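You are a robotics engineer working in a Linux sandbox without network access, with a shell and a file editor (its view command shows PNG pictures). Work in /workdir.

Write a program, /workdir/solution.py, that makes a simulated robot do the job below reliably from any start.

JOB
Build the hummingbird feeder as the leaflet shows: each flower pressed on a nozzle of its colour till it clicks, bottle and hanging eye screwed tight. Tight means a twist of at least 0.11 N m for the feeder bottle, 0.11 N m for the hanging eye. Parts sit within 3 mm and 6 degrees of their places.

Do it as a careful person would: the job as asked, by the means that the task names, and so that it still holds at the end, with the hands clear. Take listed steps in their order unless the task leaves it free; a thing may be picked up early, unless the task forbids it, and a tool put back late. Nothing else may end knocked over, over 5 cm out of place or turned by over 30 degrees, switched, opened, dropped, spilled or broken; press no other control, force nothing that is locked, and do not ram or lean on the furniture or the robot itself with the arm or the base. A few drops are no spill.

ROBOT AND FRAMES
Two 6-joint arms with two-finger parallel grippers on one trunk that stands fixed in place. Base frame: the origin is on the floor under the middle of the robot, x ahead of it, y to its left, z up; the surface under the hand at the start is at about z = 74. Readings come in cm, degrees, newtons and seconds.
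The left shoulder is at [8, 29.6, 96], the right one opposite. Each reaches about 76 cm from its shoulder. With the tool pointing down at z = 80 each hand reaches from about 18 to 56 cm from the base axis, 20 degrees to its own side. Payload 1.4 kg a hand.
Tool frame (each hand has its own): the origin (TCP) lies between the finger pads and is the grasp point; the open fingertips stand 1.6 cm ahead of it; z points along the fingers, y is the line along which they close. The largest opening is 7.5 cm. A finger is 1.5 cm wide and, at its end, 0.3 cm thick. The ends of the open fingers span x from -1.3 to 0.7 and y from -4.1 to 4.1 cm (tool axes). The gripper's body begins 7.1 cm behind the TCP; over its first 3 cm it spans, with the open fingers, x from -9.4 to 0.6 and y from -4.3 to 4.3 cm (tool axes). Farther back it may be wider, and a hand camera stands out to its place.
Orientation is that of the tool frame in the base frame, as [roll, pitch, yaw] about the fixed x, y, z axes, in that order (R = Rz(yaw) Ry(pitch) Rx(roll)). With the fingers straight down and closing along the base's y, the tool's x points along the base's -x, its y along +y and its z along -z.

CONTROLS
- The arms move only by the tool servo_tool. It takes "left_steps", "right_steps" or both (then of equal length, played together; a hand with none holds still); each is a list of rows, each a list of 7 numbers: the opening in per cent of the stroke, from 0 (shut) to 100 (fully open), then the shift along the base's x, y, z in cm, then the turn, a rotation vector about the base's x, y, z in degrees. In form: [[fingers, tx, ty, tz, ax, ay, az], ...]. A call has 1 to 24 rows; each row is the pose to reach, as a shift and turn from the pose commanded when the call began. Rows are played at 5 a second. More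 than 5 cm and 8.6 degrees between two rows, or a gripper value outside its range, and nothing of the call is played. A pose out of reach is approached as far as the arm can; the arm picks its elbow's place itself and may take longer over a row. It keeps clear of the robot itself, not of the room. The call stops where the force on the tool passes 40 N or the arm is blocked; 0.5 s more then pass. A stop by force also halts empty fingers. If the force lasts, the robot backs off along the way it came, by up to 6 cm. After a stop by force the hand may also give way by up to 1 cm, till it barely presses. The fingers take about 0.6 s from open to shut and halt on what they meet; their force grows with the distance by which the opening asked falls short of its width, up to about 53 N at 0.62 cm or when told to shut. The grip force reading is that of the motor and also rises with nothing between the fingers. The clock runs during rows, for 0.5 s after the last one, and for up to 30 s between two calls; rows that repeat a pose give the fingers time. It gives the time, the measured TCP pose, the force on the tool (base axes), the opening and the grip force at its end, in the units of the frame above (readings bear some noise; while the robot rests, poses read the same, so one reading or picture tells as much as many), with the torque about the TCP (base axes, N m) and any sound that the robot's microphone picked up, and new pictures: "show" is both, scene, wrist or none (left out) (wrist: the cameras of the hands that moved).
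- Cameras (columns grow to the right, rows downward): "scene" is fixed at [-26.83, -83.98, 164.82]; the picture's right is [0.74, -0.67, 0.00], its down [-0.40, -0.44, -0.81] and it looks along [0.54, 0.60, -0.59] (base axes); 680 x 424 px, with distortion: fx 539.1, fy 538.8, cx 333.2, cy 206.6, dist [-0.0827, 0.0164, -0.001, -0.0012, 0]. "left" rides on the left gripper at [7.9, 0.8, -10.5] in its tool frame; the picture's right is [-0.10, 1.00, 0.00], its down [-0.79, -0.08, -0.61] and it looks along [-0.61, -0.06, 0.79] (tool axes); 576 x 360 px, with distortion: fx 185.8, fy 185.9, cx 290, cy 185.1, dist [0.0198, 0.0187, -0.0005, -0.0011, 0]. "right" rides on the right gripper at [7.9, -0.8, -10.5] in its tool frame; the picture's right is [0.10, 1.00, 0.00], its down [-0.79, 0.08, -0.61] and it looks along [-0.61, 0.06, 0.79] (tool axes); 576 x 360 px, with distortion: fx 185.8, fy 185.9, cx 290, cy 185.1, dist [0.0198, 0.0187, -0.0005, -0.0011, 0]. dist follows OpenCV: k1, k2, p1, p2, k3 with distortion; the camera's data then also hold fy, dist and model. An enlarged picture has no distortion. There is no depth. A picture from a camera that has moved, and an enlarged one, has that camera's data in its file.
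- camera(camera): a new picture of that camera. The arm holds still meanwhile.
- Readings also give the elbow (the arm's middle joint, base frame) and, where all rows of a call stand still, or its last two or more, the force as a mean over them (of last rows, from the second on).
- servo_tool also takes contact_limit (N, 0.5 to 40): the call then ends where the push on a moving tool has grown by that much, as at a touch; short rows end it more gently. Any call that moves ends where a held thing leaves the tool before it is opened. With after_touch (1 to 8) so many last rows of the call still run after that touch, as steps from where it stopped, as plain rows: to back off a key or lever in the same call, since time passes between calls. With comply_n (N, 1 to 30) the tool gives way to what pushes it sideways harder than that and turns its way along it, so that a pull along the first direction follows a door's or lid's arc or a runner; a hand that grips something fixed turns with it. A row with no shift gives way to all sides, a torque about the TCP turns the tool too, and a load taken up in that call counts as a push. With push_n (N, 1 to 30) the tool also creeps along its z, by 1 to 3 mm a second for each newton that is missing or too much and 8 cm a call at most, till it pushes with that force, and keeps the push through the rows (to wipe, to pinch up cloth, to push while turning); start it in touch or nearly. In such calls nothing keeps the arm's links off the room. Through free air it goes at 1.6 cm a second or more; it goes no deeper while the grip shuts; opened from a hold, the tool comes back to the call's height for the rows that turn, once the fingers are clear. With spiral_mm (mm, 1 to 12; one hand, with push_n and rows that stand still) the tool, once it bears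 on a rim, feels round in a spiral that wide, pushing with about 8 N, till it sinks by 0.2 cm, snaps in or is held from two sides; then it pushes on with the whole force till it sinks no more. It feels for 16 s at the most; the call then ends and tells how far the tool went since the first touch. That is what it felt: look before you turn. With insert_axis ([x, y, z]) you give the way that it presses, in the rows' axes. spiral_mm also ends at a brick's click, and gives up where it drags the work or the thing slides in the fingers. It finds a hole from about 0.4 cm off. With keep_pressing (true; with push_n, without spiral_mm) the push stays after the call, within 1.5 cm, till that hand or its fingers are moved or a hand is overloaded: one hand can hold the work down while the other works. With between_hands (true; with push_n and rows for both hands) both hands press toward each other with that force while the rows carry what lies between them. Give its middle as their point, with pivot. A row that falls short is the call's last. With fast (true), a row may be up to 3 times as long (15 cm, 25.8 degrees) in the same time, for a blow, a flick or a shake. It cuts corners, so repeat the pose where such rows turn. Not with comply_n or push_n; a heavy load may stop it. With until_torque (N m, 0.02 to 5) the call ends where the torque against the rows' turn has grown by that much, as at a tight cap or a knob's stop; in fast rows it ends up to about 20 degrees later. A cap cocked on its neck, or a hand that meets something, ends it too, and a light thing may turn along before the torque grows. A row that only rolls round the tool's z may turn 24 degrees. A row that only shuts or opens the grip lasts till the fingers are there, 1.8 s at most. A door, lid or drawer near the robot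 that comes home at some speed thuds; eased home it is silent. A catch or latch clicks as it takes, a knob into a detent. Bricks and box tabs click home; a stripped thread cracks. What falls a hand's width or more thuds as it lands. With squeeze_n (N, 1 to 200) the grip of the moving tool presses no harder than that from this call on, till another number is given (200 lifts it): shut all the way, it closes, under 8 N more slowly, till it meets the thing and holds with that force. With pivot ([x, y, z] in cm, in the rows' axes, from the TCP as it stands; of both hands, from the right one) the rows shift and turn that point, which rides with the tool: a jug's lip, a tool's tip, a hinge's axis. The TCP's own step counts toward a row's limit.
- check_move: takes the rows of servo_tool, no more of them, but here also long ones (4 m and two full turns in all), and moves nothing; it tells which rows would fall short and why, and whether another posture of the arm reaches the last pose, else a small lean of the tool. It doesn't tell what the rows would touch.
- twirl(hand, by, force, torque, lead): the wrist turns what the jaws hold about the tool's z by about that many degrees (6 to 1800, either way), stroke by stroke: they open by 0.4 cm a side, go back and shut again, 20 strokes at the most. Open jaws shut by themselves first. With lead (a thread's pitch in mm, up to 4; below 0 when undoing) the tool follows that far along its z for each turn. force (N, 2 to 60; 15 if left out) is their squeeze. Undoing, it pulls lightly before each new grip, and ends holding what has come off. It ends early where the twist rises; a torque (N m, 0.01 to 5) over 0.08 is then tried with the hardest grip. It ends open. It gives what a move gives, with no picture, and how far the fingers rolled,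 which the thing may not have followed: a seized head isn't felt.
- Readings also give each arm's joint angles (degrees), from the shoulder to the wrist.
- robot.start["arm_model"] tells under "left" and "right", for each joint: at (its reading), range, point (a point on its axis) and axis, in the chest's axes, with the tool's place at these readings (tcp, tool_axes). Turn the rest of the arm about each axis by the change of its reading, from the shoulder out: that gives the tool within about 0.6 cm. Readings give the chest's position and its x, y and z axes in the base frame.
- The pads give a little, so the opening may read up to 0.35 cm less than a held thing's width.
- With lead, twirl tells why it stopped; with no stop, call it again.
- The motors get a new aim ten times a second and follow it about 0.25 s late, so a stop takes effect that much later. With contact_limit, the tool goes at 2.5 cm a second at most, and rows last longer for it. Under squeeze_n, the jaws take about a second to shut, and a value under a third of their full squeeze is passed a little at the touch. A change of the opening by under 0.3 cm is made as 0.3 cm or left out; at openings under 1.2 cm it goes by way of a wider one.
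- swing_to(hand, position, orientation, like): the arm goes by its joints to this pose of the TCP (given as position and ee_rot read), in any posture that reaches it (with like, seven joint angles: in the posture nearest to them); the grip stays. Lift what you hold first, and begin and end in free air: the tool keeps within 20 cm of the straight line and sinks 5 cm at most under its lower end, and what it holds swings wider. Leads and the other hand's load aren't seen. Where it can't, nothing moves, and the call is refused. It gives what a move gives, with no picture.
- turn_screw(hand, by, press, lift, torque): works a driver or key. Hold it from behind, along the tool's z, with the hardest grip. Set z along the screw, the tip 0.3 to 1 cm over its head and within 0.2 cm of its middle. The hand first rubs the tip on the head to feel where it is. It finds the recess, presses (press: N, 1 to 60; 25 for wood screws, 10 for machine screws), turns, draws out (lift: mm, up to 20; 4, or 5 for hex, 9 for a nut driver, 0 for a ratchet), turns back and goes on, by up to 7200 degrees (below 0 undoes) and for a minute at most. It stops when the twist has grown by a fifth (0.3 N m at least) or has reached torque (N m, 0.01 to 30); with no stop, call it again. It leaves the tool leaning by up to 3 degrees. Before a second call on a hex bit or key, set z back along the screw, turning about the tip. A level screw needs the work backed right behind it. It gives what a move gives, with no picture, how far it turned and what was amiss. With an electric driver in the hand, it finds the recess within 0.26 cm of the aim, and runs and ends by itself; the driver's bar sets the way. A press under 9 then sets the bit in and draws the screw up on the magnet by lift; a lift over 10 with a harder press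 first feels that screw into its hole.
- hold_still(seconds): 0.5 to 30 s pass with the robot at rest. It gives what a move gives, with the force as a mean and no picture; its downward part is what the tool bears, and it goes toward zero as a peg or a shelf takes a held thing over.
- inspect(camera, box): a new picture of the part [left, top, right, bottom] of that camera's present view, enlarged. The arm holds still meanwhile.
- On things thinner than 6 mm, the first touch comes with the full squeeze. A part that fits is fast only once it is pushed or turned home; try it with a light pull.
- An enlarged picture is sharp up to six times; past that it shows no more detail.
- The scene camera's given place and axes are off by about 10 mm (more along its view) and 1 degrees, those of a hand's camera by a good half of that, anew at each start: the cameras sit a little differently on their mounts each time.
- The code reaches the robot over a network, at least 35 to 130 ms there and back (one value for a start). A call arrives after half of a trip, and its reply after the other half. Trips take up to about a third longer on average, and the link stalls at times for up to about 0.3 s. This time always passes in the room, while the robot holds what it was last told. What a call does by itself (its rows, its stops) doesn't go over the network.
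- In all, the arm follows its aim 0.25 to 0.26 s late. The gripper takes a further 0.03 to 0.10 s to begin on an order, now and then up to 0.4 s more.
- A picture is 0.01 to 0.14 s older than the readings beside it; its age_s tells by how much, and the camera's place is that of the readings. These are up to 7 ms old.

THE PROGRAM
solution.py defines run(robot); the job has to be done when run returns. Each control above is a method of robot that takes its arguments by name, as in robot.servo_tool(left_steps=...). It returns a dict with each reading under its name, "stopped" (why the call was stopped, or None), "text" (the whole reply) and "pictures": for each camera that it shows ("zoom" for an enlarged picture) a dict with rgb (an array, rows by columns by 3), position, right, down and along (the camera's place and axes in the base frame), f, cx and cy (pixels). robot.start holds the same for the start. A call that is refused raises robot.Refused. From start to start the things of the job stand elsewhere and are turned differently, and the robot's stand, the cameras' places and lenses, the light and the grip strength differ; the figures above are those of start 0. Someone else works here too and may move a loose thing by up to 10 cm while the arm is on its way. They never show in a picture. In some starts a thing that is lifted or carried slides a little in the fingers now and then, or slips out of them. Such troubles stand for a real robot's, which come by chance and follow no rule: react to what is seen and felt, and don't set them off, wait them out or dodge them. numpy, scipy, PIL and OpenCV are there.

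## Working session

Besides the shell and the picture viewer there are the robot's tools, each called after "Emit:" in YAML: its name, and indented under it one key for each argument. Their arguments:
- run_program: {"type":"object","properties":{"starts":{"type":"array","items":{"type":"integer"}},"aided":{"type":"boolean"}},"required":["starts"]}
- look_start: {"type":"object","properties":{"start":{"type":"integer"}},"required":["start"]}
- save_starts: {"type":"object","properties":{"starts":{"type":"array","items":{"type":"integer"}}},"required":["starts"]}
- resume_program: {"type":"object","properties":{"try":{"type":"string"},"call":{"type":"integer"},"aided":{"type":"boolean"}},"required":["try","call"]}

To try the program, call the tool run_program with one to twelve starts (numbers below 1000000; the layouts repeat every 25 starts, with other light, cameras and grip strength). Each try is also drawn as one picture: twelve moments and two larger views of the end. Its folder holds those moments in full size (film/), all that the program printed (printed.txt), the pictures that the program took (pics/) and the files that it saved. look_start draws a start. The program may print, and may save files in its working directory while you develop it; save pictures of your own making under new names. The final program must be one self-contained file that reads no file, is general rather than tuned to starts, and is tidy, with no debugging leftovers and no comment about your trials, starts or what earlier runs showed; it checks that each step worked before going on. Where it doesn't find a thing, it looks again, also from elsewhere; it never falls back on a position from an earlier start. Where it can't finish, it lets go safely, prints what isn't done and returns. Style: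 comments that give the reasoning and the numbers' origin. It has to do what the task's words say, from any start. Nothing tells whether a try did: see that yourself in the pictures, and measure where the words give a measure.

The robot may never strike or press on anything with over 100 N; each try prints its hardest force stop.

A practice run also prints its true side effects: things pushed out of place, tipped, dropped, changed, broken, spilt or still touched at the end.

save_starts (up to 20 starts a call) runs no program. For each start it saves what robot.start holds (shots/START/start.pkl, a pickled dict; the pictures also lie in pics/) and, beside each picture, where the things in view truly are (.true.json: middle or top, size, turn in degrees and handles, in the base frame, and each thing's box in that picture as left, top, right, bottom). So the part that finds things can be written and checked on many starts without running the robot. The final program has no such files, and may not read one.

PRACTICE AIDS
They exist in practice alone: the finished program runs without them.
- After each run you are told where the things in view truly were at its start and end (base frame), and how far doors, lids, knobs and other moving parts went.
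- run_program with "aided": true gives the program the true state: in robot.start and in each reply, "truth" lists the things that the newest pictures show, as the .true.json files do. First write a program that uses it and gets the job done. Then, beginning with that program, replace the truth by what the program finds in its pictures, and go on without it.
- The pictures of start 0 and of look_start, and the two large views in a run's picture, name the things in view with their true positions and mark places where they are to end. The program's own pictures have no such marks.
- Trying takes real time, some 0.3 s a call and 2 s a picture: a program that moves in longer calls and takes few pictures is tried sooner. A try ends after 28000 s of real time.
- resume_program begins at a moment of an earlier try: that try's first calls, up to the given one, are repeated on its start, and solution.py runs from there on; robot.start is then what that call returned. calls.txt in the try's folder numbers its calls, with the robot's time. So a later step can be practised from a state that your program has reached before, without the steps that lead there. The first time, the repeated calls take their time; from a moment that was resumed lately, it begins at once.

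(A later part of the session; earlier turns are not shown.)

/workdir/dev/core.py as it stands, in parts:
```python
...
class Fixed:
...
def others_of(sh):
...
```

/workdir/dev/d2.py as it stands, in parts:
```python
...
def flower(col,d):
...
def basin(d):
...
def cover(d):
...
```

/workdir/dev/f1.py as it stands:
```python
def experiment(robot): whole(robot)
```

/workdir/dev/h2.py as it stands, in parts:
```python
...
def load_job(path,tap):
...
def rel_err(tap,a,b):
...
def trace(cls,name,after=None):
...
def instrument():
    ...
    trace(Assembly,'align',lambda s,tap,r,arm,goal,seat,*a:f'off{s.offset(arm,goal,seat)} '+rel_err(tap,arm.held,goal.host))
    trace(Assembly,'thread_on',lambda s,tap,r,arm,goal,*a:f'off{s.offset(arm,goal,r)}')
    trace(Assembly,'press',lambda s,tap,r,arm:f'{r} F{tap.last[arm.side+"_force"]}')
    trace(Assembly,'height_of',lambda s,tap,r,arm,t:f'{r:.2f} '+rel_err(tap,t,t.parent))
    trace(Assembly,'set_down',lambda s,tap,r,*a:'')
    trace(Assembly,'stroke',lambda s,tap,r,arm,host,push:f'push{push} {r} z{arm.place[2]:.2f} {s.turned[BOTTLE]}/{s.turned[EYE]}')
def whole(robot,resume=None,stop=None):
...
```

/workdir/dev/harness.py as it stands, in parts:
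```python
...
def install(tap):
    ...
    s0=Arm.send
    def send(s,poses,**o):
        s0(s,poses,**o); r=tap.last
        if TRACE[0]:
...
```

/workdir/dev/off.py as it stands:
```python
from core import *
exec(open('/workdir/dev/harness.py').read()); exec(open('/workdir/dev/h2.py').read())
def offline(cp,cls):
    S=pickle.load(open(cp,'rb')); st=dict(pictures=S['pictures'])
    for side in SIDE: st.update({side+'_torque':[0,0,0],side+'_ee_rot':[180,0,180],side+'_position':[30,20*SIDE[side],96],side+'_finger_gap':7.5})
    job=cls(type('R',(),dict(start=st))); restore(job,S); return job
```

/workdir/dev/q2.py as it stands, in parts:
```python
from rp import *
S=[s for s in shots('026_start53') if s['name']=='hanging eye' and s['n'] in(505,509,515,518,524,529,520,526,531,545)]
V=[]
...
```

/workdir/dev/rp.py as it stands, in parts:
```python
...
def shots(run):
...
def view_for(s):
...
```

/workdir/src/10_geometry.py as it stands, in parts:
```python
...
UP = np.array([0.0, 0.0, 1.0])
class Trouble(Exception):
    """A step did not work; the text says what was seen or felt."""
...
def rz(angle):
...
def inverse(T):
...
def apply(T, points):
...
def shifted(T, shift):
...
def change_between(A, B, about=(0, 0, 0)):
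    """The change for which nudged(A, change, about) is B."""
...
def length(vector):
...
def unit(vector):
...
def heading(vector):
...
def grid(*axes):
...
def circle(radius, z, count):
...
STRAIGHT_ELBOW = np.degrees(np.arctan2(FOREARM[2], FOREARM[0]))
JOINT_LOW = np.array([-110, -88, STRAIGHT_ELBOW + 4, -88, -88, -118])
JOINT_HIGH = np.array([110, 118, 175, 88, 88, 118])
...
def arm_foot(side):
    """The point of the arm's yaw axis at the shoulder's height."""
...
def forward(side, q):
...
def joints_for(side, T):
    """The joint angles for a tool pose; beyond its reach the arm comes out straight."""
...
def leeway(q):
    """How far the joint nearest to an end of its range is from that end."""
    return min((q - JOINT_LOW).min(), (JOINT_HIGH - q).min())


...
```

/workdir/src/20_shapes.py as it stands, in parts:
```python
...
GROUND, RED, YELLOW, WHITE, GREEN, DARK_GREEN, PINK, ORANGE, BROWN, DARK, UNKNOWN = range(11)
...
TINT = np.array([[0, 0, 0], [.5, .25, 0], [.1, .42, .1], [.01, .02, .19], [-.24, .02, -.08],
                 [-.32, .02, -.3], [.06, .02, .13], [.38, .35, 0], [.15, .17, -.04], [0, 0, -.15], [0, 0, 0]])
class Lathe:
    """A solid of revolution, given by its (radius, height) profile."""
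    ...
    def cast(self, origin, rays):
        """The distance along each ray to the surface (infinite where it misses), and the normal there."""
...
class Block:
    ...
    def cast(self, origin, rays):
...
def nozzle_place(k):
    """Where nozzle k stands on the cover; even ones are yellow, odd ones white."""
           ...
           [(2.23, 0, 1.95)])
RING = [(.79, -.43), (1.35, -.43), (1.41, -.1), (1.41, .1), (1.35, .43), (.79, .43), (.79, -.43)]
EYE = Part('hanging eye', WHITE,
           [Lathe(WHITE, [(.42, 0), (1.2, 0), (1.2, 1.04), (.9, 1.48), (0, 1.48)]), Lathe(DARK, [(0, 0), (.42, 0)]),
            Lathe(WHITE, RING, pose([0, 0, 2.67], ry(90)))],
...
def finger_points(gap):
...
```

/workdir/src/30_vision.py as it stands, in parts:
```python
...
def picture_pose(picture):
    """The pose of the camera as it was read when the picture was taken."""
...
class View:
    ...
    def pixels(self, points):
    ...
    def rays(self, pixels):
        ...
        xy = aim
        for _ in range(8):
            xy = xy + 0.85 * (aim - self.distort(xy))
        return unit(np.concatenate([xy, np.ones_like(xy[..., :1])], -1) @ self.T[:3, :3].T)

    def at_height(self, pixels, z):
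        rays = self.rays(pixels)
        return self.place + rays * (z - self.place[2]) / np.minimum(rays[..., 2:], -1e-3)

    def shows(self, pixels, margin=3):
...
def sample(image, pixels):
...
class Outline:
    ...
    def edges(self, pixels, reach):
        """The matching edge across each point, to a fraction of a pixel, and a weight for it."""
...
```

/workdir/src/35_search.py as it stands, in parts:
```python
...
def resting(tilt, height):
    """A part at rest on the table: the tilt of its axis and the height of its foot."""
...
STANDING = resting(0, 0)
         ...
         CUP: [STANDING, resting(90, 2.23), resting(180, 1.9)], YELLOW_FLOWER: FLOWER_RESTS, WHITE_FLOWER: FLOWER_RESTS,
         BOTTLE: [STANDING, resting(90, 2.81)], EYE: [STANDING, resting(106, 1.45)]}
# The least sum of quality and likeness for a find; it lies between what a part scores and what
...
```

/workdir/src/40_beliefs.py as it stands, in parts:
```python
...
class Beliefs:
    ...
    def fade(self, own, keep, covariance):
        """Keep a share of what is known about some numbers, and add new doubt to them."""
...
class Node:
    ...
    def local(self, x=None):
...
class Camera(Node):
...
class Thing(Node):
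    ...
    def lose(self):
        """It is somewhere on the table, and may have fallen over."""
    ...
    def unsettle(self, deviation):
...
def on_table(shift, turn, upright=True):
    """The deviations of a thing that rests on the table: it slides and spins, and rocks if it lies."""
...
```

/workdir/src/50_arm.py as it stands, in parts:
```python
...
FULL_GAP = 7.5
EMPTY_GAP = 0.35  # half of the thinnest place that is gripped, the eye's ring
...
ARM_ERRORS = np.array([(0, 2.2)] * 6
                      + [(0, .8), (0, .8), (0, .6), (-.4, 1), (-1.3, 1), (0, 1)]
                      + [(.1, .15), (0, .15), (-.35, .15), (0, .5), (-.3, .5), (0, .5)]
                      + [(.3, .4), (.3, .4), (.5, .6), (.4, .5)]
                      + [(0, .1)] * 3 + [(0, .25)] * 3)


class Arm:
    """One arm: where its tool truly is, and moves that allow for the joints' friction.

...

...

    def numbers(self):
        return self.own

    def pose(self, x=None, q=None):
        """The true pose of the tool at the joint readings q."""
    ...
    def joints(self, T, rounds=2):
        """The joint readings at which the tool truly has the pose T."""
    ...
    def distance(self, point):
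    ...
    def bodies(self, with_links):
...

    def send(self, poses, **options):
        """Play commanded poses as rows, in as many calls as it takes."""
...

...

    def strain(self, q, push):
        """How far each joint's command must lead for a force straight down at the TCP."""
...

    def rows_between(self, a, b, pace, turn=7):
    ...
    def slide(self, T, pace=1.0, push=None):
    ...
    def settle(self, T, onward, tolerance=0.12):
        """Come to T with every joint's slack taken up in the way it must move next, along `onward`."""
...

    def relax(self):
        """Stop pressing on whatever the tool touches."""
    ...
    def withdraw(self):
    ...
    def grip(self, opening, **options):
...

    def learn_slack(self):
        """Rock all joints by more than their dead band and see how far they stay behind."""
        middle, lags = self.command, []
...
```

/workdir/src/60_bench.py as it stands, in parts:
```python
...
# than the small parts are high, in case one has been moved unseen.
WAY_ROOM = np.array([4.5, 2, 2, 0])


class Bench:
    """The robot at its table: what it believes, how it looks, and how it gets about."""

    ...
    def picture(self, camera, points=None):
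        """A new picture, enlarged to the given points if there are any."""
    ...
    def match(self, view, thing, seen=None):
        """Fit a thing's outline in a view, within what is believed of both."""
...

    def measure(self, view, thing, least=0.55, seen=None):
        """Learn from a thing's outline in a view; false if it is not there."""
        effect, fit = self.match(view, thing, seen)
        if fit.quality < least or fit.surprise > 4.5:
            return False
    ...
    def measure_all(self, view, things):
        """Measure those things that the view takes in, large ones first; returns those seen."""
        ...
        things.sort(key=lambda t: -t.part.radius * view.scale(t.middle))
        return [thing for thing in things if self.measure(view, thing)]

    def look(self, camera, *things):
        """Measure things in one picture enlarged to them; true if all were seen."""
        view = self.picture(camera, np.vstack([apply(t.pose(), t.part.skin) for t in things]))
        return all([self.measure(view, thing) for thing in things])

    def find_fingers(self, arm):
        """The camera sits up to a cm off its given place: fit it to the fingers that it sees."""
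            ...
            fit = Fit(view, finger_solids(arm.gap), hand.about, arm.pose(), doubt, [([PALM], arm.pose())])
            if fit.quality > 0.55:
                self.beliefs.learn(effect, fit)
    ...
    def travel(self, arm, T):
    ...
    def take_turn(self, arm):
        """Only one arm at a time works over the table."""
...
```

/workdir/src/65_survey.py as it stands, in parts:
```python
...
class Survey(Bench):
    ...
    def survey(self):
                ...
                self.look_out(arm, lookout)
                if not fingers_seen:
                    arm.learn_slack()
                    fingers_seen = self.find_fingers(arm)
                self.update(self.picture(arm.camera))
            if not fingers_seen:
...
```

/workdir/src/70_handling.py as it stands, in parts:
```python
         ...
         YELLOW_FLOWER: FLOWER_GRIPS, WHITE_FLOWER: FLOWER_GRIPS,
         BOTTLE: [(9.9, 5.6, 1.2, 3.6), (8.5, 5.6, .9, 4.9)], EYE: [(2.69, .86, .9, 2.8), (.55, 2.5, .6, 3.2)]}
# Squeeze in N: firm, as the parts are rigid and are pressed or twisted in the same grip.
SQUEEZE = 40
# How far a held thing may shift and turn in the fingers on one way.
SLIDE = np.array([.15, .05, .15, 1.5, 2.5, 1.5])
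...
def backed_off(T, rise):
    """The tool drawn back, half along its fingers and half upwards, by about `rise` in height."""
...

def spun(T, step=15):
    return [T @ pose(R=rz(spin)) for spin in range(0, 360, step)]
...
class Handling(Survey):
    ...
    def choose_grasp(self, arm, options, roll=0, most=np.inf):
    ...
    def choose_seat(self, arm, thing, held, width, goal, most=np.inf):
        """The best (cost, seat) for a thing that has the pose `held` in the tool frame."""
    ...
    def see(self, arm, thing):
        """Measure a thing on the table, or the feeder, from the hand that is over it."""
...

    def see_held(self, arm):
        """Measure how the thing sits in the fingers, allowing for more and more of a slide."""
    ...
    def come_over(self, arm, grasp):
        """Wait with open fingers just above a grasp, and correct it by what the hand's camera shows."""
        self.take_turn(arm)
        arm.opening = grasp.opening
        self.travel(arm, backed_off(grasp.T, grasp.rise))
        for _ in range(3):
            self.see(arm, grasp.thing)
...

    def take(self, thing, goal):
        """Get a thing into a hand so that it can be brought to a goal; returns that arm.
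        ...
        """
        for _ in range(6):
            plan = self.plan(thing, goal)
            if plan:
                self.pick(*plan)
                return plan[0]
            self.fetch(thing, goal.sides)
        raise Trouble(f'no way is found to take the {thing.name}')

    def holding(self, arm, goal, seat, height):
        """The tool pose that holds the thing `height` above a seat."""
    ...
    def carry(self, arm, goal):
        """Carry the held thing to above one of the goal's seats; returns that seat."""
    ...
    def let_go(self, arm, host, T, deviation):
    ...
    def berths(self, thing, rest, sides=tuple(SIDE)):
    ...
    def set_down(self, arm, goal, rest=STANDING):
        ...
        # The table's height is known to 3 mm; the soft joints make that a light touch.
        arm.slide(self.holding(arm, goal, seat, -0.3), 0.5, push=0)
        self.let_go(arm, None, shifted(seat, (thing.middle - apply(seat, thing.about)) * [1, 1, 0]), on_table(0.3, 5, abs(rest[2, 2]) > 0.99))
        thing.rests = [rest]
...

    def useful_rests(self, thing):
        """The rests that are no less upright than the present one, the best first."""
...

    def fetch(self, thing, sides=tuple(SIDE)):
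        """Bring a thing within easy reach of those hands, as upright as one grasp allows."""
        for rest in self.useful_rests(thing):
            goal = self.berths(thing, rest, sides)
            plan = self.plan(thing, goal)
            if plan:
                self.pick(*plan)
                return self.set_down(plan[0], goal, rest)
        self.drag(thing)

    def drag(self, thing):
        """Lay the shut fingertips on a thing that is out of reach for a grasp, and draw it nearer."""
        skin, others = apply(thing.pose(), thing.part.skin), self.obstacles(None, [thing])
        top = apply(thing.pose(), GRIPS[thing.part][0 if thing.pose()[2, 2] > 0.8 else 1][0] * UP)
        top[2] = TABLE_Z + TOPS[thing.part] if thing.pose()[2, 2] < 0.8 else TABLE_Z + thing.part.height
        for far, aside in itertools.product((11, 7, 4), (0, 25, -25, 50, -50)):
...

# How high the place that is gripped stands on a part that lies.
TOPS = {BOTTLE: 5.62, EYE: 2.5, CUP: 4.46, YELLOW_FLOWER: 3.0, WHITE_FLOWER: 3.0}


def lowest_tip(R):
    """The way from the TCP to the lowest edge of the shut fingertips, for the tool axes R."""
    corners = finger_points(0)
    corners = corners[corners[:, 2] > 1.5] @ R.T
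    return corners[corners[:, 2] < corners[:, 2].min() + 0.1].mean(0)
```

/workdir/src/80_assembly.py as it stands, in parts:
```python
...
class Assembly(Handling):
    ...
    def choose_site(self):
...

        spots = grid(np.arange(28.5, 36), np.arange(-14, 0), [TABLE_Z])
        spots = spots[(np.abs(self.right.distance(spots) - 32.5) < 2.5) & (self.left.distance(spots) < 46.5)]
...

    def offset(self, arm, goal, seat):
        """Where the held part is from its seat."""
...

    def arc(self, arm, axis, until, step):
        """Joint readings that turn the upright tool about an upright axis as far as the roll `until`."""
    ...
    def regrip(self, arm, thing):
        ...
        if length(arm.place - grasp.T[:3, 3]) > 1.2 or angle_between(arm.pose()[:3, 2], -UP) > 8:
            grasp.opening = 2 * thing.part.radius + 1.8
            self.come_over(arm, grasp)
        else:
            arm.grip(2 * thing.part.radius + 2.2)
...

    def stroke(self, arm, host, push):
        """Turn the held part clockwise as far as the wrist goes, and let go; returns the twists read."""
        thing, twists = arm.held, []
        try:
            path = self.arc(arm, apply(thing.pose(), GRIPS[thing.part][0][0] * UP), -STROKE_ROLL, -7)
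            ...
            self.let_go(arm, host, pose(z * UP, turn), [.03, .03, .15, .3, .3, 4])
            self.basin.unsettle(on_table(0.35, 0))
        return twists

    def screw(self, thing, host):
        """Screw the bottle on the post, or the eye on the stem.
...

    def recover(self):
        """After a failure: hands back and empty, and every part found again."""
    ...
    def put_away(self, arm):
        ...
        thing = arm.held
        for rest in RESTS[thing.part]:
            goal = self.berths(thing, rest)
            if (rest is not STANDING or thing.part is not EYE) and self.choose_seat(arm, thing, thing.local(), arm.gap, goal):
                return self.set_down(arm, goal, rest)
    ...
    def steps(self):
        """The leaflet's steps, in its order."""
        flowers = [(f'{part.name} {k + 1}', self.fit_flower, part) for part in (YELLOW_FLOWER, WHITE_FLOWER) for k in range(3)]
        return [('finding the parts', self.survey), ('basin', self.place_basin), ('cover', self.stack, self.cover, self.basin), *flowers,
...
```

```bash
cd /workdir; python3 - <<'E'
def edit(p,*pairs):
    s=open(p).read()
    for a,b in pairs:
        assert s.count(a)==1,(p,a,s.count(a))
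        s=s.replace(a,b)
    open(p,'w').write(s)
edit('src/10_geometry.py',
 ("JOINT_LOW = np.array([-110, -88, STRAIGHT_ELBOW + 4, -88, -88, -118])","# Near straight, the elbow gains almost no reach and has to move far for every millimetre.\nJOINT_LOW = np.array([-110, -88, STRAIGHT_ELBOW + 14, -88, -88, -118])"),
 ('''    """How far the joint nearest to an end of its range is from that end."""
    return min((q - JOINT_LOW).min(), (JOINT_HIGH - q).min())''','''    """How far the joint nearest to an end of its range is from that end; the elbow counts half."""
    return (np.minimum(q - JOINT_LOW, JOINT_HIGH - q) * [1, 1, 0.5, 1, 1, 1]).min()'''))
edit('src/20_shapes.py',
 ("RING = [(.79, -.43), (1.35, -.43), (1.41, -.1), (1.41, .1), (1.35, .43), (.79, .43), (.79, -.43)]","RING = [(.7, -.39), (1.4, -.39), (1.4, .39), (.7, .39), (.7, -.39)]"),
 ("[(.42, 0), (1.2, 0), (1.2, 1.04), (.9, 1.48), (0, 1.48)]), Lathe(DARK, [(0, 0), (.42, 0)])","[(.39, 0), (1.2, 0), (1.2, 1.04), (.93, 1.48), (0, 1.48)]), Lathe(DARK, [(0, 0), (.39, 0)])"))
edit('src/35_search.py',
 ("EYE: [STANDING, resting(106, 1.45)]}","EYE: [STANDING, resting(86, 1.2) @ pose(R=rz(90)), resting(106, 1.45)]}"))
s=open('src/50_arm.py').read()
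a=s.index('class Arm:'); b=s.index('    def numbers(self):')
s=s[:a]+'''# The play in the gears, as the hand's camera shows it: yaw and shoulder trail their readings by this much.
BACKLASH = np.array([.15, .055, 0, 0, 0, 0])


class Arm:
    """One arm: where its tool truly is, and moves that allow for the joints' friction.

    A joint comes to rest behind its command by its `slack`, in the `way` it last moved, so that
    much is added to every command. Rows are relative to the last command, which cannot be read
    and is lost at a stop; so each move through free air corrects both `command` and `slack`.
    """

    def __init__(self, robot, beliefs, side):
        self.robot, self.beliefs, self.side = robot, beliefs, side
        self.own = beliefs.add(ARM_ERRORS[:, 1], ARM_ERRORS[:, 0])
        self.foot = pose(arm_foot(side) - 6 * UP)
        self.slack, self.way = np.array([.42, .8, .55, .35, .35, .45]), np.zeros(6)
        self.lag_doubt = np.array([np.diag([0.6, 0.25]) ** 2] * 6)
        self.opening, self.held, self.heard = FULL_GAP, None, ''
        self.refuge = None  # the place in free air from which the tool has gone straight into close quarters
        self.command = self.aim = self.q = self.joints_read(robot.start)
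        self.gap, self.twist = robot.start[side + '_finger_gap'], 0.0
        mount = inverse(forward(side, self.q)) @ picture_pose(robot.start['pictures'][side])
        self.camera = Camera(beliefs, side, self, mount, 0.5, 0.6)

    def joints_read(self, reply):
        turn = Rotation.from_euler('xyz', reply[self.side + '_ee_rot'], degrees=True).as_matrix()
        return joints_for(self.side, pose(reply[self.side + '_position'], turn))

    def read(self, reply, ways=0):
        """Take in a reply; `ways` are the signs of those joints' last moves that took up all play."""
        q = self.joints_read(reply)
        q = np.clip(np.where(ways, q - ways, self.q), q - BACKLASH, q + BACKLASH)
        moved = length(q - self.q)
        keep = np.exp(-moved / 30) * (0.85 if moved > 0.2 else 1)
        self.beliefs.fade(self.own[22:], keep, (1 - keep ** 2) * np.diag(ARM_ERRORS[22:, 1] ** 2))
        self.lag_doubt[:, 1, 1] += min(0.2, 0.01 * moved + 0.02) ** 2  # friction changes with the load on a joint
        self.q, self.gap, self.twist = q, reply[self.side + '_finger_gap'], reply[self.side + '_torque'][2]
        self.heard += reply.get('heard') or ''

'''+s[b:]
a=s.index('    def send(self'); b=s.index('    def strain(self')
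s=s[:a]+'''    def send(self, poses, ways=0, **options):
        """Play commanded poses as rows, in as many calls as it takes."""
        for first in range(0, len(poses), 24):
            start, batch = forward(self.side, self.command), poses[first:first + 24]
            rows = [[100 * self.opening / FULL_GAP, *change_between(start, T).tolist()] for T in batch]
            try:
                reply = self.robot.servo_tool(**{self.side + '_steps': rows}, **options)
            except self.robot.Refused as refusal:
                self.aim = self.q
                raise Trouble(f'a move of the {self.side} hand was refused: {refusal}') from refusal
            self.read(reply, ways)
            self.command = joints_for(self.side, batch[-1])
            if reply['stopped'] or 'out of reach' in reply['text']:
                self.lag_doubt[:, 0, 0] += 1
            if reply['stopped']:
                self.command, self.aim, self.way = self.q, self.q, np.zeros(6)
                raise Trouble(f'the {self.side} hand was stopped: {reply["stopped"]}')
            if self.held is not None and self.gap < EMPTY_GAP:
                self.aim = self.q
                raise Trouble(f'the {self.held.name} has left the {self.side} hand')

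    def follow(self, path, pace=3.5, push=None, fast=False):
        """Go through the joint angles in `path`, at most `pace` cm and 7 degrees a row.

        `push` is the force in N with which the tool shall bear down meanwhile; it is 0 for a
        move that may end in a touch and None for one through free air.
        """
        poses, command, run = [], self.command, np.zeros(6)
        for q in path:
            way = np.where(np.abs(q - self.aim) > 0.1, np.sign(q - self.aim), self.way)
            run = run * (way == self.way) + np.abs(q - self.aim)
            aim = np.clip(q + way * self.slack + self.strain(q, push), JOINT_LOW - 3, JOINT_HIGH + 1)
            poses += self.rows_between(command, aim, pace, 20 if fast else 7)
            command, self.aim, self.way = aim, q, way
        ways = self.way * (run > 0.5)
        self.send(poses + poses[-1:], ways, **({'fast': True} if fast else {}))
        if push is None:
            self.learn_lag(ways)
            self.aim = self.q

    def learn_lag(self, ways):
        """For each joint that has moved, a Kalman filter over its command and its slack."""
        self.command = self.command.copy()
        for j in np.flatnonzero(ways):
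            P, effect = self.lag_doubt[j], np.array([1, ways[j]])
            surprise = self.command[j] - self.q[j] - ways[j] * self.slack[j]
            P[0, 0] += 0.02 ** 2 + max(0, abs(surprise) - 0.7) ** 2
            gain = P @ effect / (effect @ P @ effect + 0.1 ** 2)
            self.command[j] -= gain[0] * surprise
            self.slack[j] = np.clip(self.slack[j] + gain[1] * surprise, 0.1, 1.8)
            P -= np.outer(gain, effect @ P)

'''+s[b:]
a=s.index('    def relax(self')
s=s[:a]+'''    def descend(self, T, pace=1.0):
        """Go straight to T, where the tool may touch something; what friction holds back is asked for once more."""
        self.slide(T, pace, 0)
        aim = self.aim
        if length(self.place - T[:3, 3]) > 0.25:
            self.follow([aim + np.clip(aim - self.q, -1.2, 1.2)], pace, 0)
            self.aim = aim

'''+s[a:s.index('\n    def learn_slack')]
s=s.replace("(.3, .4), (.3, .4), (.5, .6), (.4, .5)]\n                      + [(0, .1)] * 3 + [(0, .25)] * 3)\n\n\n#","(.3, .4), (.3, .4), (.5, .6), (.4, .5)]\n                      + [(0, .1)] * 3 + [(0, .25)] * 3)\n#")
open('src/50_arm.py','w').write(s)
edit('src/65_survey.py',("""                if not fingers_seen:
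                    arm.learn_slack()
                    fingers_seen = self.find_fingers(arm)
""","""                fingers_seen = fingers_seen or self.find_fingers(arm)
"""))
edit('src/60_bench.py',
("""        return [thing for thing in things if self.measure(view, thing)]

""","""        seen = [thing for thing in things if self.measure(view, thing, FAINT if thing.parent in self.arms else CLEAR)]
        if self.cover in things and self.cover.parent is self.basin and self.turn_cover(view):
            self.measure(view, self.cover)
        return seen

    def turn_cover(self, view):
        \"\"\"Set the cover's believed turn by the colours of its nozzles and flowers; true if it was wrong.

        The outline alone fits every 60 degrees, with yellow and white exchanged.
        \"\"\"
        riders, points, colours = [flower for flower in self.flowers if flower.parent is self.cover], [], []
        for k in range(6):
            place, colour = nozzle_place(k), (YELLOW, WHITE)[k % 2]
            taken = any(length((flower.local()[:3, 3] - place)[:2]) < 2 for flower in riders)
            points += [place + circle(radius, 2.0 * taken, 8) for radius in (0.8, 1.35)] + [place[None] @ rz(30).T]
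            colours += [colour] * 8 + [colour if taken else RED] * 8 + [RED]
        turns = np.arange(0, 360, 5)
        points = np.vstack([apply(self.cover.pose() @ pose(R=rz(turn)), np.vstack(points)) for turn in turns])
        pixels, view.T = view.pixels(points), view.camera.pose()
        before = cast(self.bodies(view.camera, [self.cover, *riders]), view.place, unit(points - view.place))[0]
        free = (view.shows(pixels) & (before > length(points - view.place))).reshape(len(turns), -1)
        if free.mean() < 0.45:
            return False
        seen, expected = sample(view.tints, pixels.reshape(len(turns), -1, 2))[..., :2], TINT[colours, :2]
        fits = np.array([unit((tints[ok] - tints[ok].mean(0)).ravel()) @ unit((expected[ok] - expected[ok].mean(0)).ravel())
                         for tints, ok in zip(seen, free)])
        if fits.max() < max(0.6, fits[[-1, 0, 1]].max() + 0.12):
            return False
        self.cover.put(self.basin, self.cover.local() @ pose(R=rz(turns[fits.argmax()])), [.08, .08, .05, .3, .3, 4])
        return True

"""),
("""WAY_ROOM = np.array([4.5, 2, 2, 0])
""","""WAY_ROOM = np.array([4.5, 2, 2, 0])
# The share of an outline that must lie on edges. A part that is elsewhere gets a quarter at most; one
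# that is there gets two thirds or more, but a white one in the hand's shadow only about a half.
CLEAR, FAINT = 0.55, 0.36
"""),
("def measure(self, view, thing, least=0.55, seen=None):","def measure(self, view, thing, least=CLEAR):"),
("effect, fit = self.match(view, thing, seen)\n        if fit.quality < least or fit.surprise > 4.5:","effect, fit = self.match(view, thing)\n        if fit.quality < least or fit.surprise > 5.5:"),
('''    def look(self, camera, *things):
        """Measure things in one picture enlarged to them; true if all were seen."""
        view = self.picture(camera, np.vstack([apply(t.pose(), t.part.skin) for t in things]))
        return all([self.measure(view, thing) for thing in things])
''','''    def look(self, camera, thing):
        """Measure a thing in a picture that is enlarged to it; false if it is not there."""
        view = self.picture(camera, apply(thing.pose(), thing.about + 1.15 * (thing.part.skin - thing.about)))
        return self.measure(view, thing, FAINT if thing.part.colour == WHITE and camera is not self.scene else CLEAR)
'''),
("if fit.quality > 0.55:","if fit.quality > CLEAR:"))
E
sed -n 1,22p src/50_arm.py | tail -12; tail -22 src/50_arm.py
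```

```text
# with the posture. Together they make the 2 to 6 degrees that the readings are said to be off.
ARM_ERRORS = np.array([(0, 2.2)] * 6
                      + [(0, .8), (0, .8), (0, .6), (-.4, 1), (-1.3, 1), (0, 1)]
                      + [(.1, .15), (0, .15), (-.35, .15), (0, .5), (-.3, .5), (0, .5)]
                      + [(.3, .4), (.3, .4), (.5, .6), (.4, .5)]
                      + [(0, .1)] * 3 + [(0, .25)] * 3)
# The play in the gears, as the hand's camera shows it: yaw and shoulder trail their readings by this much.
BACKLASH = np.array([.15, .055, 0, 0, 0, 0])


class Arm:
    """One arm: where its tool truly is, and moves that allow for the joints' friction.
            if length(np.cross(miss, unit(onward))) < tolerance and length(miss) < 2.5 * tolerance:
                break

    def descend(self, T, pace=1.0):
        """Go straight to T, where the tool may touch something; what friction holds back is asked for once more."""
        self.slide(T, pace, 0)
        aim = self.aim
        if length(self.place - T[:3, 3]) > 0.25:
            self.follow([aim + np.clip(aim - self.q, -1.2, 1.2)], pace, 0)
            self.aim = aim

    def relax(self):
        """Stop pressing on whatever the tool touches."""
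        self.follow([self.q], push=0)

    def withdraw(self):
        self.slide(pose(self.refuge, self.pose()[:3, :3]), 1.5)
        self.refuge = None

    def grip(self, opening, **options):
        self.opening = float(np.clip(opening, 0, FULL_GAP))
        self.send([forward(self.side, self.command)] * 3, **options)
```

```bash
cd /workdir; cat > dev/ed.py <<'E'
def edit(p,*pairs):
    p='/workdir/'+p; s=open(p).read()
    for a,b in pairs:
        assert s.count(a)==1,(p,a,s.count(a))
        s=s.replace(a,b)
    open(p,'w').write(s)
def between(p,a,b,new):
    p='/workdir/'+p; s=open(p).read(); assert s.count(a)==1,(p,a,s.count(a)); i=s.index(a); j=s.index(b,i+1) if b else len(s)
    open(p,'w').write(s[:i]+new+s[j:])
E
cd dev; python3 - <<'E'
from ed import *
H='src/70_handling.py'
edit(H,("EYE: [(2.69, .86, .9, 2.8), (.55, 2.5, .6, 3.2)]}","EYE: [(2.69, .82, .9, 2.8), (.55, 2.45, .6, 3.2)]}"),
("""# How far a held thing""","""# How high the gripped place stands above the table on a part that lies.
LYING_TOPS = {BOTTLE: 5.62, EYE: 2.5, CUP: 4.46, YELLOW_FLOWER: 3.0, WHITE_FLOWER: 3.0}
# How far a held thing"""),
("""def spun(T, step=15):""",'''def lowest_tip(R):
    """The way from the TCP to the lowest edge of the shut fingertips, for the tool axes R."""
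    corners = finger_points(0)
    corners = corners[corners[:, 2] > 1.5] @ R.T
    return corners[corners[:, 2] < corners[:, 2].min() + 0.1].mean(0)


def steady_rests(part):
    """The ways in which a part is set down, the best first; the eye is too shaky on its foot or its ring's edge."""
    return RESTS[part][-1:] if part is EYE else RESTS[part]


def spun(T, step=15):'''),
("TABLE_Z + TOPS[thing.part]","TABLE_Z + LYING_TOPS[thing.part]"))
between(H,"\n\n# How high the place that is gripped stands on a part that lies.",None,"")
between(H,"    def see_held(self, arm):","    def take(self",'''    def see_held(self, arm, share=1.0):
        """Measure how the thing sits in the fingers, allowing for more and more of a slide."""
        for share in (share, 2.5, 5):
            arm.held.unsettle(SLIDE * share)
            if self.look(arm.camera, arm.held):
                return
        raise Trouble(f'the {arm.held.name} does not sit in the {arm.side} hand as it did')

    def close_on(self, arm, grasp):
        """Bring the open fingers round a thing from just above it, and shut them."""
        thing = grasp.thing
        arm.descend(grasp.T)
        if length(arm.place - grasp.T[:3, 3]) > 0.6:
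            raise Trouble(f'the fingers met something beside the {thing.name}')
        arm.grip(0, squeeze_n=SQUEEZE)
        if abs(arm.gap - grasp.width + 0.1) > 0.45:
            raise Trouble(f'the fingers closed to {arm.gap} cm on the {thing.name}')
        # Closing centres the thing between the pads, and may rock one that lies.
        held, upright = inverse(arm.pose()) @ thing.pose(), abs(thing.pose()[2, 2]) > 0.8
        held[1, 3] -= apply(held, grasp.point)[1]
        thing.put(arm, held, [.05, .06, .05, .5, .5, 3] if upright else [.1, .06, .1, 4, 5, 4])
        arm.held = thing

    def hover(self, arm, grasp):
        """Wait with open fingers just above a grasp, and correct it by what the hand's camera shows."""
        self.travel(arm, backed_off(grasp.T, grasp.rise))
        for _ in range(3):
            self.see(arm, grasp.thing)
            hover = backed_off(grasp.T, grasp.rise)
            miss = length(arm.place - hover[:3, 3])
            if miss > 2.5 or min(leeway(arm.joints(T)) for T in (grasp.T, hover)) < -1:
                raise Trouble(f'the {grasp.thing.name} is not where its grasp was planned')
            arm.settle(hover, grasp.T[:3, 3] - hover[:3, 3])
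            if miss < 0.5:
                break
        arm.refuge = hover[:3, 3]

    def pick(self, arm, grasp):
        """Take a thing from the table; false if a closer look shows that this grasp will not do."""
        self.take_turn(arm)
        arm.opening = grasp.opening
        # The first look is from above all low parts, as the thing may have been moved meanwhile.
        above = backed_off(grasp.T, grasp.rise + 5)
        if length(arm.place - above[:3, 3]) > 3 and leeway(arm.joints(above)) > 0:
            self.travel(arm, above)
            if grasp.thing not in self.measure_all(self.picture(arm.camera), self.things):
                self.see(arm, grasp.thing)
            if not self.choose_grasp(arm, [grasp]):
                return False
        self.hover(arm, grasp)
        self.close_on(arm, grasp)
        arm.withdraw()
        self.see_held(arm)
        return True

''')
edit(H,("""        for _ in range(6):
            plan = self.plan(thing, goal)
            if plan:
                self.pick(*plan)
                return plan[0]
            self.fetch(thing, goal.sides)
""","""        for _ in range(8):
            plan = self.plan(thing, goal)
            if plan is None:
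                self.fetch(thing, goal.sides)
            elif self.pick(*plan):
                return plan[0]
"""),
("        arm.slide(self.holding(arm, goal, seat, -0.3), 0.5, push=0)\n","        arm.descend(self.holding(arm, goal, seat, -0.2), 0.5)\n"))
between(H,"    def useful_rests(self","    def drag(self",'''    def fetch(self, thing, sides=tuple(SIDE)):
        """Bring a thing nearer to easy reach of those hands, as upright as one grasp allows."""
        rests = steady_rests(thing.part)
        for rest in [rest for rest in rests if rest[2, 2] > thing.pose()[2, 2] - 0.1] or rests:
            goal = self.berths(thing, rest, sides)
            plan = self.plan(thing, goal)
            if plan:
                if self.pick(*plan):
                    self.set_down(plan[0], goal, rest)
                return
        self.drag(thing)

''')
A='src/80_assembly.py'
edit(A,("spots = grid(np.arange(28.5, 36), np.arange(-14, 0), [TABLE_Z])","# Nearer than this, the command for a hard push on the near nozzles would lie in the platform.\n        spots = grid(np.arange(30.5, 36), np.arange(-14, 0), [TABLE_Z])"),
("        for _ in range(6):\n            thing, gap","        for _ in range(10):\n            thing, gap"))
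between(A,"    def offset(self","    def arc(self",'''    def jostle(self, shift):
        """Allow for the feeder having slid on the table, and the cover on the basin."""
        self.basin.unsettle(on_table(shift, 0))
        if self.cover.parent is self.basin:
            self.cover.unsettle([.04, .04, 0, 0, 0, 8 * shift])

    def offset(self, arm, goal, seat):
        """Where the held part is from its seat."""
        return arm.held.place - goal.pose(seat)[:3, 3]

    def align(self, arm, goal, seat, aim):
        """Hold the part just clear of its host and right over its seat."""
        for k in range(5):
            self.see_feeder(arm)
            miss = length((self.offset(arm, goal, seat) - aim)[:2])
            if miss > 3:
                raise Trouble('the feeder stands otherwise than it did')
            if k and miss < 0.1:
                return
            arm.settle(shifted(self.holding(arm, goal, seat, goal.clear + 0.6), aim), -UP, 0.08)
            arm.refuge = arm.place + UP
            self.see_held(arm, 0.2)

    def thread_on(self, arm, goal, seat, lower):
        """Aim the held part at its post, nozzle or stem and `lower` it, until that says that it is on."""
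        for aim in PECKS:
            self.align(arm, goal, seat, aim)
            self.jostle(0.1)
            if lower(arm, goal, seat, aim):
                return
            arm.slide(self.holding(arm, goal, seat, goal.clear + 1))
            self.jostle(0.2)
            self.see_held(arm)
        raise Trouble(f'the {arm.held.name} does not find its hole')

    def leave(self, arm, goal, seat, sure=0.25):
        """Let go of a part whose height on its seat is known to within `sure`."""
        turn = rz(heading((inverse(goal.host.pose()) @ arm.held.pose())[:3, 0]))
        self.let_go(arm, goal.host, pose(seat[:3, 3], turn), [.06, .06, sure, 1, 1, 3])
        self.jostle(0.3)
        arm.withdraw()

    def height_of(self, arm, thing):
        """How far a part on the feeder is seen above its seat."""
        for _ in range(2):
            if thing in self.see_feeder(arm) + [thing for camera in (arm.camera, self.scene) if self.look(camera, thing)]:
                return thing.local()[2, 3] - SEATS[thing.part][0]
            thing.unsettle([.2, .2, .8, 4, 4, 15])
        thing.lose()
        raise Trouble(f'the {thing.name} is not on the feeder')

    def slip_on(self, arm, goal, seat, aim):
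        catch = SEATS[arm.held.part][2]
        arm.descend(shifted(self.holding(arm, goal, seat, catch - 1), aim), 0.3)
        if self.offset(arm, goal, seat)[2] > catch - 0.5:
            return False
        # From here the post or stem leads it.
        arm.descend(shifted(arm.pose(), (-0.2 - self.offset(arm, goal, seat)[2]) * UP), 0.5)
        return self.offset(arm, goal, seat)[2] < 0.6

    def stack(self, thing, host):
        """Lower the cover over the post, or the hood or the cup over the stem."""
        arm = max(self.arms, key=lambda arm: arm.place[0])
        if thing.parent is not host:
            goal = self.goal_for(thing, host, slants=(-22, 55))
            arm = self.take(thing, goal)
            seat = self.carry(arm, goal)
            self.thread_on(arm, goal, seat, self.slip_on)
            self.leave(arm, goal, seat)
        if abs(self.height_of(arm, thing)) > 0.35:
            raise Trouble(f'the {thing.name} is not down on its seat')

    def free_nozzles(self, part):
        taken = [flower.local()[:2, 3] for flower in self.flowers if flower.parent is self.cover]
        places = [nozzle_place(k) for k in range(part is WHITE_FLOWER, 6, 2)]
        return [place for place in places if all(length(place[:2] - other) > 2 for other in taken)]

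    def press_on(self, arm, goal, seat, aim):
        """Push the flower down its nozzle, harder and harder until it clicks; nothing else shows that it is fast."""
        arm.slide(shifted(self.holding(arm, goal, seat, 0.2), aim), 0.3, push=5)
        if self.offset(arm, goal, seat)[2] < 0.6:
            T = arm.pose()
            for push in (11, 17, 23, 29):
                if 'snap' not in arm.heard:
                    arm.slide(T, 0.5, push)
        return 'snap' in arm.heard

    def fit_flower(self, part, count):
        """Press flowers of one colour on their nozzles until `count` of them are on."""
        loose = [flower for flower in self.flowers if flower.part is part and flower.parent is None]
        if 3 - len(loose) >= count:
            return
        flower = min(loose, key=lambda flower: min(arm.distance(flower.place) for arm in self.arms))
        # Held at more of a slant, it would turn in the fingers when pressed.
        goal = self.goal_for(flower, self.cover, self.free_nozzles(part), slants=(-12, 22))
        arm = self.take(flower, goal)
        seat, arm.heard = self.carry(arm, goal), ''
        try:
            self.thread_on(arm, goal, seat, self.press_on)
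        finally:
            if 'snap' in arm.heard:
                self.leave(arm, goal, seat, 0.03)
        self.see_feeder(arm)

''')
edit(A,("""            grasp.opening = 2 * thing.part.radius + 1.8
            self.come_over(arm, grasp)
""","""            self.take_turn(arm)
            arm.opening = min(FULL_GAP, 2 * thing.part.radius + 1.8)
            self.hover(arm, grasp)
"""),
("            self.basin.unsettle(on_table(0.35, 0))\n","            self.jostle(0.35)\n"),
("self.fit_flower, part) for","self.fit_flower, part, k + 1) for"),
("""        for rest in RESTS[thing.part]:
            goal = self.berths(thing, rest)
            if (rest is not STANDING or thing.part is not EYE) and self.choose_seat(""","""        for rest in steady_rests(thing.part):
            goal = self.berths(thing, rest)
            if self.choose_seat("""))
between(A,"    def screw(self","    def recover(self",'''    def touch_on(self, arm, goal, seat, aim):
        """Set the part on the start of its thread, and see that it is there."""
        arm.descend(shifted(self.holding(arm, goal, seat, -0.4), aim), 0.25)
        self.see_held(arm, 0.5)
        self.see_feeder(arm)
        offset = self.offset(arm, goal, seat)
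        return length(offset[:2]) < 0.2 and offset[2] < 0.3

    def start_thread(self, thing, host):
        """The bottle is turned in the grip that brings it; the lying eye can only be brought from the side."""
        self.turned[thing.part], self.running[thing.part] = 0, []
        limits = dict(slants=(-3, 3), sides=('right',), roll=STROKE_ROLL) if thing is self.bottle else dict(slants=(-88, 88))
        goal = self.goal_for(thing, host, **limits)
        arm = self.take(thing, goal)
        seat = self.carry(arm, goal)
        self.thread_on(arm, goal, seat, self.touch_on)
        if thing is self.eye:
            self.leave(arm, goal, seat, 0.1)
            self.height_of(arm, thing)

    def tighten(self, arm, thing, host):
        """Turn a part stroke by stroke; returns the twist that it took in the last one.

        The feeder is held by its friction on the table alone, so it turns along once the thread is
        tight, at a twist that grows with the push: about 0.01 N m for each N. Nothing can strip.
        """
        part, twist = thing.part, 0.0
        while self.turned[part] < THREADS[part] - 60:
            early = self.turned[part] < THREADS[part] - 400
            self.running[part] += self.stroke(arm, thing, host, 10) * early
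        for push in (18, 22, 26, 30):
            if twist < TIGHT:
                # What the joints' own friction adds to the reading is known from the easy turns.
                twist = np.median(self.stroke(arm, thing, host, push)) - np.median(self.running[part])
        return twist

    def screw(self, thing, host):
        """Screw the bottle on the post, or the eye on the stem."""
        arm, part = self.right, thing.part
        if thing.parent is not host:
            self.start_thread(thing, host)
        # From now on the feeder's turn on the table is not known, and no longer matters.
        for rider in self.flowers + [self.cover]:
            rider.tracked = False
        twist = self.tighten(arm, thing, host)
        arm.grip(2 * part.radius + 2.2)
        arm.withdraw()
        thing.unsettle([0, 0, .4, 0, 0, 0])
        height = self.height_of(arm, thing)
        if twist < TIGHT and height > SEATS[part][2] - 0.25:
            self.regrip(arm, thing)
            raise Trouble(f'the {thing.name} only spins on top of its thread')
        if twist < TIGHT or height > 0.35:
            raise Trouble(f'the {thing.name} takes {twist:.2f} N m and is {height:.1f} cm above its seat')

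''')
edit(A,('''    def stroke(self, arm, host, push):
        """Turn the held part clockwise as far as the wrist goes, and let go; returns the twists read."""
        thing, twists = arm.held, []
''','''    def stroke(self, arm, thing, host, push):
        """Turn a part clockwise as far as the wrist goes, and let go; returns the twists read."""
        if arm.held is None:
            self.regrip(arm, thing)
        twists = []
'''))
edit('dev/h2.py',("trace(Assembly,'thread_on',lambda s,tap,r,arm,goal,*a:f'off{s.offset(arm,goal,r)}')\n    trace(Assembly,'press',lambda s,tap,r,arm:f'{r} F{tap.last[arm.side+\"_force\"]}')",
"for n in('slip_on','press_on','touch_on'): trace(Assembly,n,lambda s,tap,r,arm,goal,seat,aim:f'{r} off{s.offset(arm,goal,seat)} F{tap.last[arm.side+\"_force\"]} '+(rel_err(tap,arm.held,goal.host) if arm.held.part in THREADS else ''))\n    trace(Assembly,'tighten',lambda s,tap,r,*a:f'twist {r:.3f}')\n    f0=Bench.turn_cover\n    def tc(s,v):\n        r=f0(s,v)\n        if r: print('  cover turned',v.n)\n        return r\n    Bench.turn_cover=tc"),
("lambda s,tap,r,arm,host,push:f'push{push} {r} z","lambda s,tap,r,arm,thing,host,push:f'push{push} {r} z"))
edit('dev/harness.py',("    def send(s,poses,**o):\n        s0(s,poses,**o); r=tap.last","    def send(s,poses,ways=0,**o):\n        s0(s,poses,ways,**o); r=tap.last; LAGS.append((tap.n,s.side,s.q,s.command,s.aim,ways,s.slack.copy(),sys._getframe(1).f_locals.get('push','x'),sys._getframe(2).f_code.co_name))"))
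E
cd ..; dev/mk f1.py; cd dev; cat > q3.py <<'E'
from off import *
from rp import shots,view_for,others_of
for run,cp,ns in(('026_start60','cover',range(86,122)),('026_start53','cover',range(80,140))):
    job,_=load_job(f'/workdir/runs/{run}/cp_{cp}.pkl',None)
    for s in shots(run):
        if s['name']=='cover' and s['n'] in ns and s['expected'][2,3]>76:
            v=view_for(s); v.camera=Fixed(s['C']); job.bodies=lambda c,w:others_of(s); job.cover.put(None,s['T'],np.zeros(6)); job.basin.put(None,np.eye(4),np.zeros(6))
            t=time.time(); r=job.turn_cover(v); print(run[-2:],s['n'],s['cam'],r,round(heading((inverse(s['T'])@job.cover.pose())[:3,0])),round(time.time()-t,2),end='; ')
E
OMP_NUM_THREADS=1 python3 q3.py
```

```text
60 89 left True 180 0.02; 60 90 scene False 0 0.03; 60 91 left True -180 0.02; 60 107 left True 60 0.02; 60 108 scene False 0 0.02; 60 114 left True 60 0.02; 60 115 scene False 0 0.02; 60 120 left True 60 0.02; 60 121 scene False 0 0.02; 53 88 right False 0 0.01; 53 90 right False 0 0.02; 53 91 right False 0 0.02; 53 92 scene False 0 0.02; 53 95 right False 0 0.02; 53 96 right False 0 0.02; 53 97 scene False 0 0.02; 53 100 right False 0 0.02; 53 101 right False 0 0.02; 53 102 scene False 0 0.02; 53 108 right False 0 0.02; 53 109 scene False 0 0.02; 53 110 right False 0 0.02; 53 125 left False 0 0.02; 53 126 scene False 0 0.03; 53 132 left False 0 0.02; 53 133 scene False 0 0.03; 53 139 left False 0 0.02; 
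```

```bash
cd /workdir/dev; python3 - <<'E'
from ed import *
edit('src/80_assembly.py',("""        arm.grip(2 * part.radius + 2.2)
        arm.withdraw()""","""        arm.grip(2 * part.radius + 2.2)
        arm.refuge = arm.place + GRIPS[part][0][3] * UP
        arm.withdraw()"""))
E
cd ..; dev/mk f1.py
```

```text
(no output)
```

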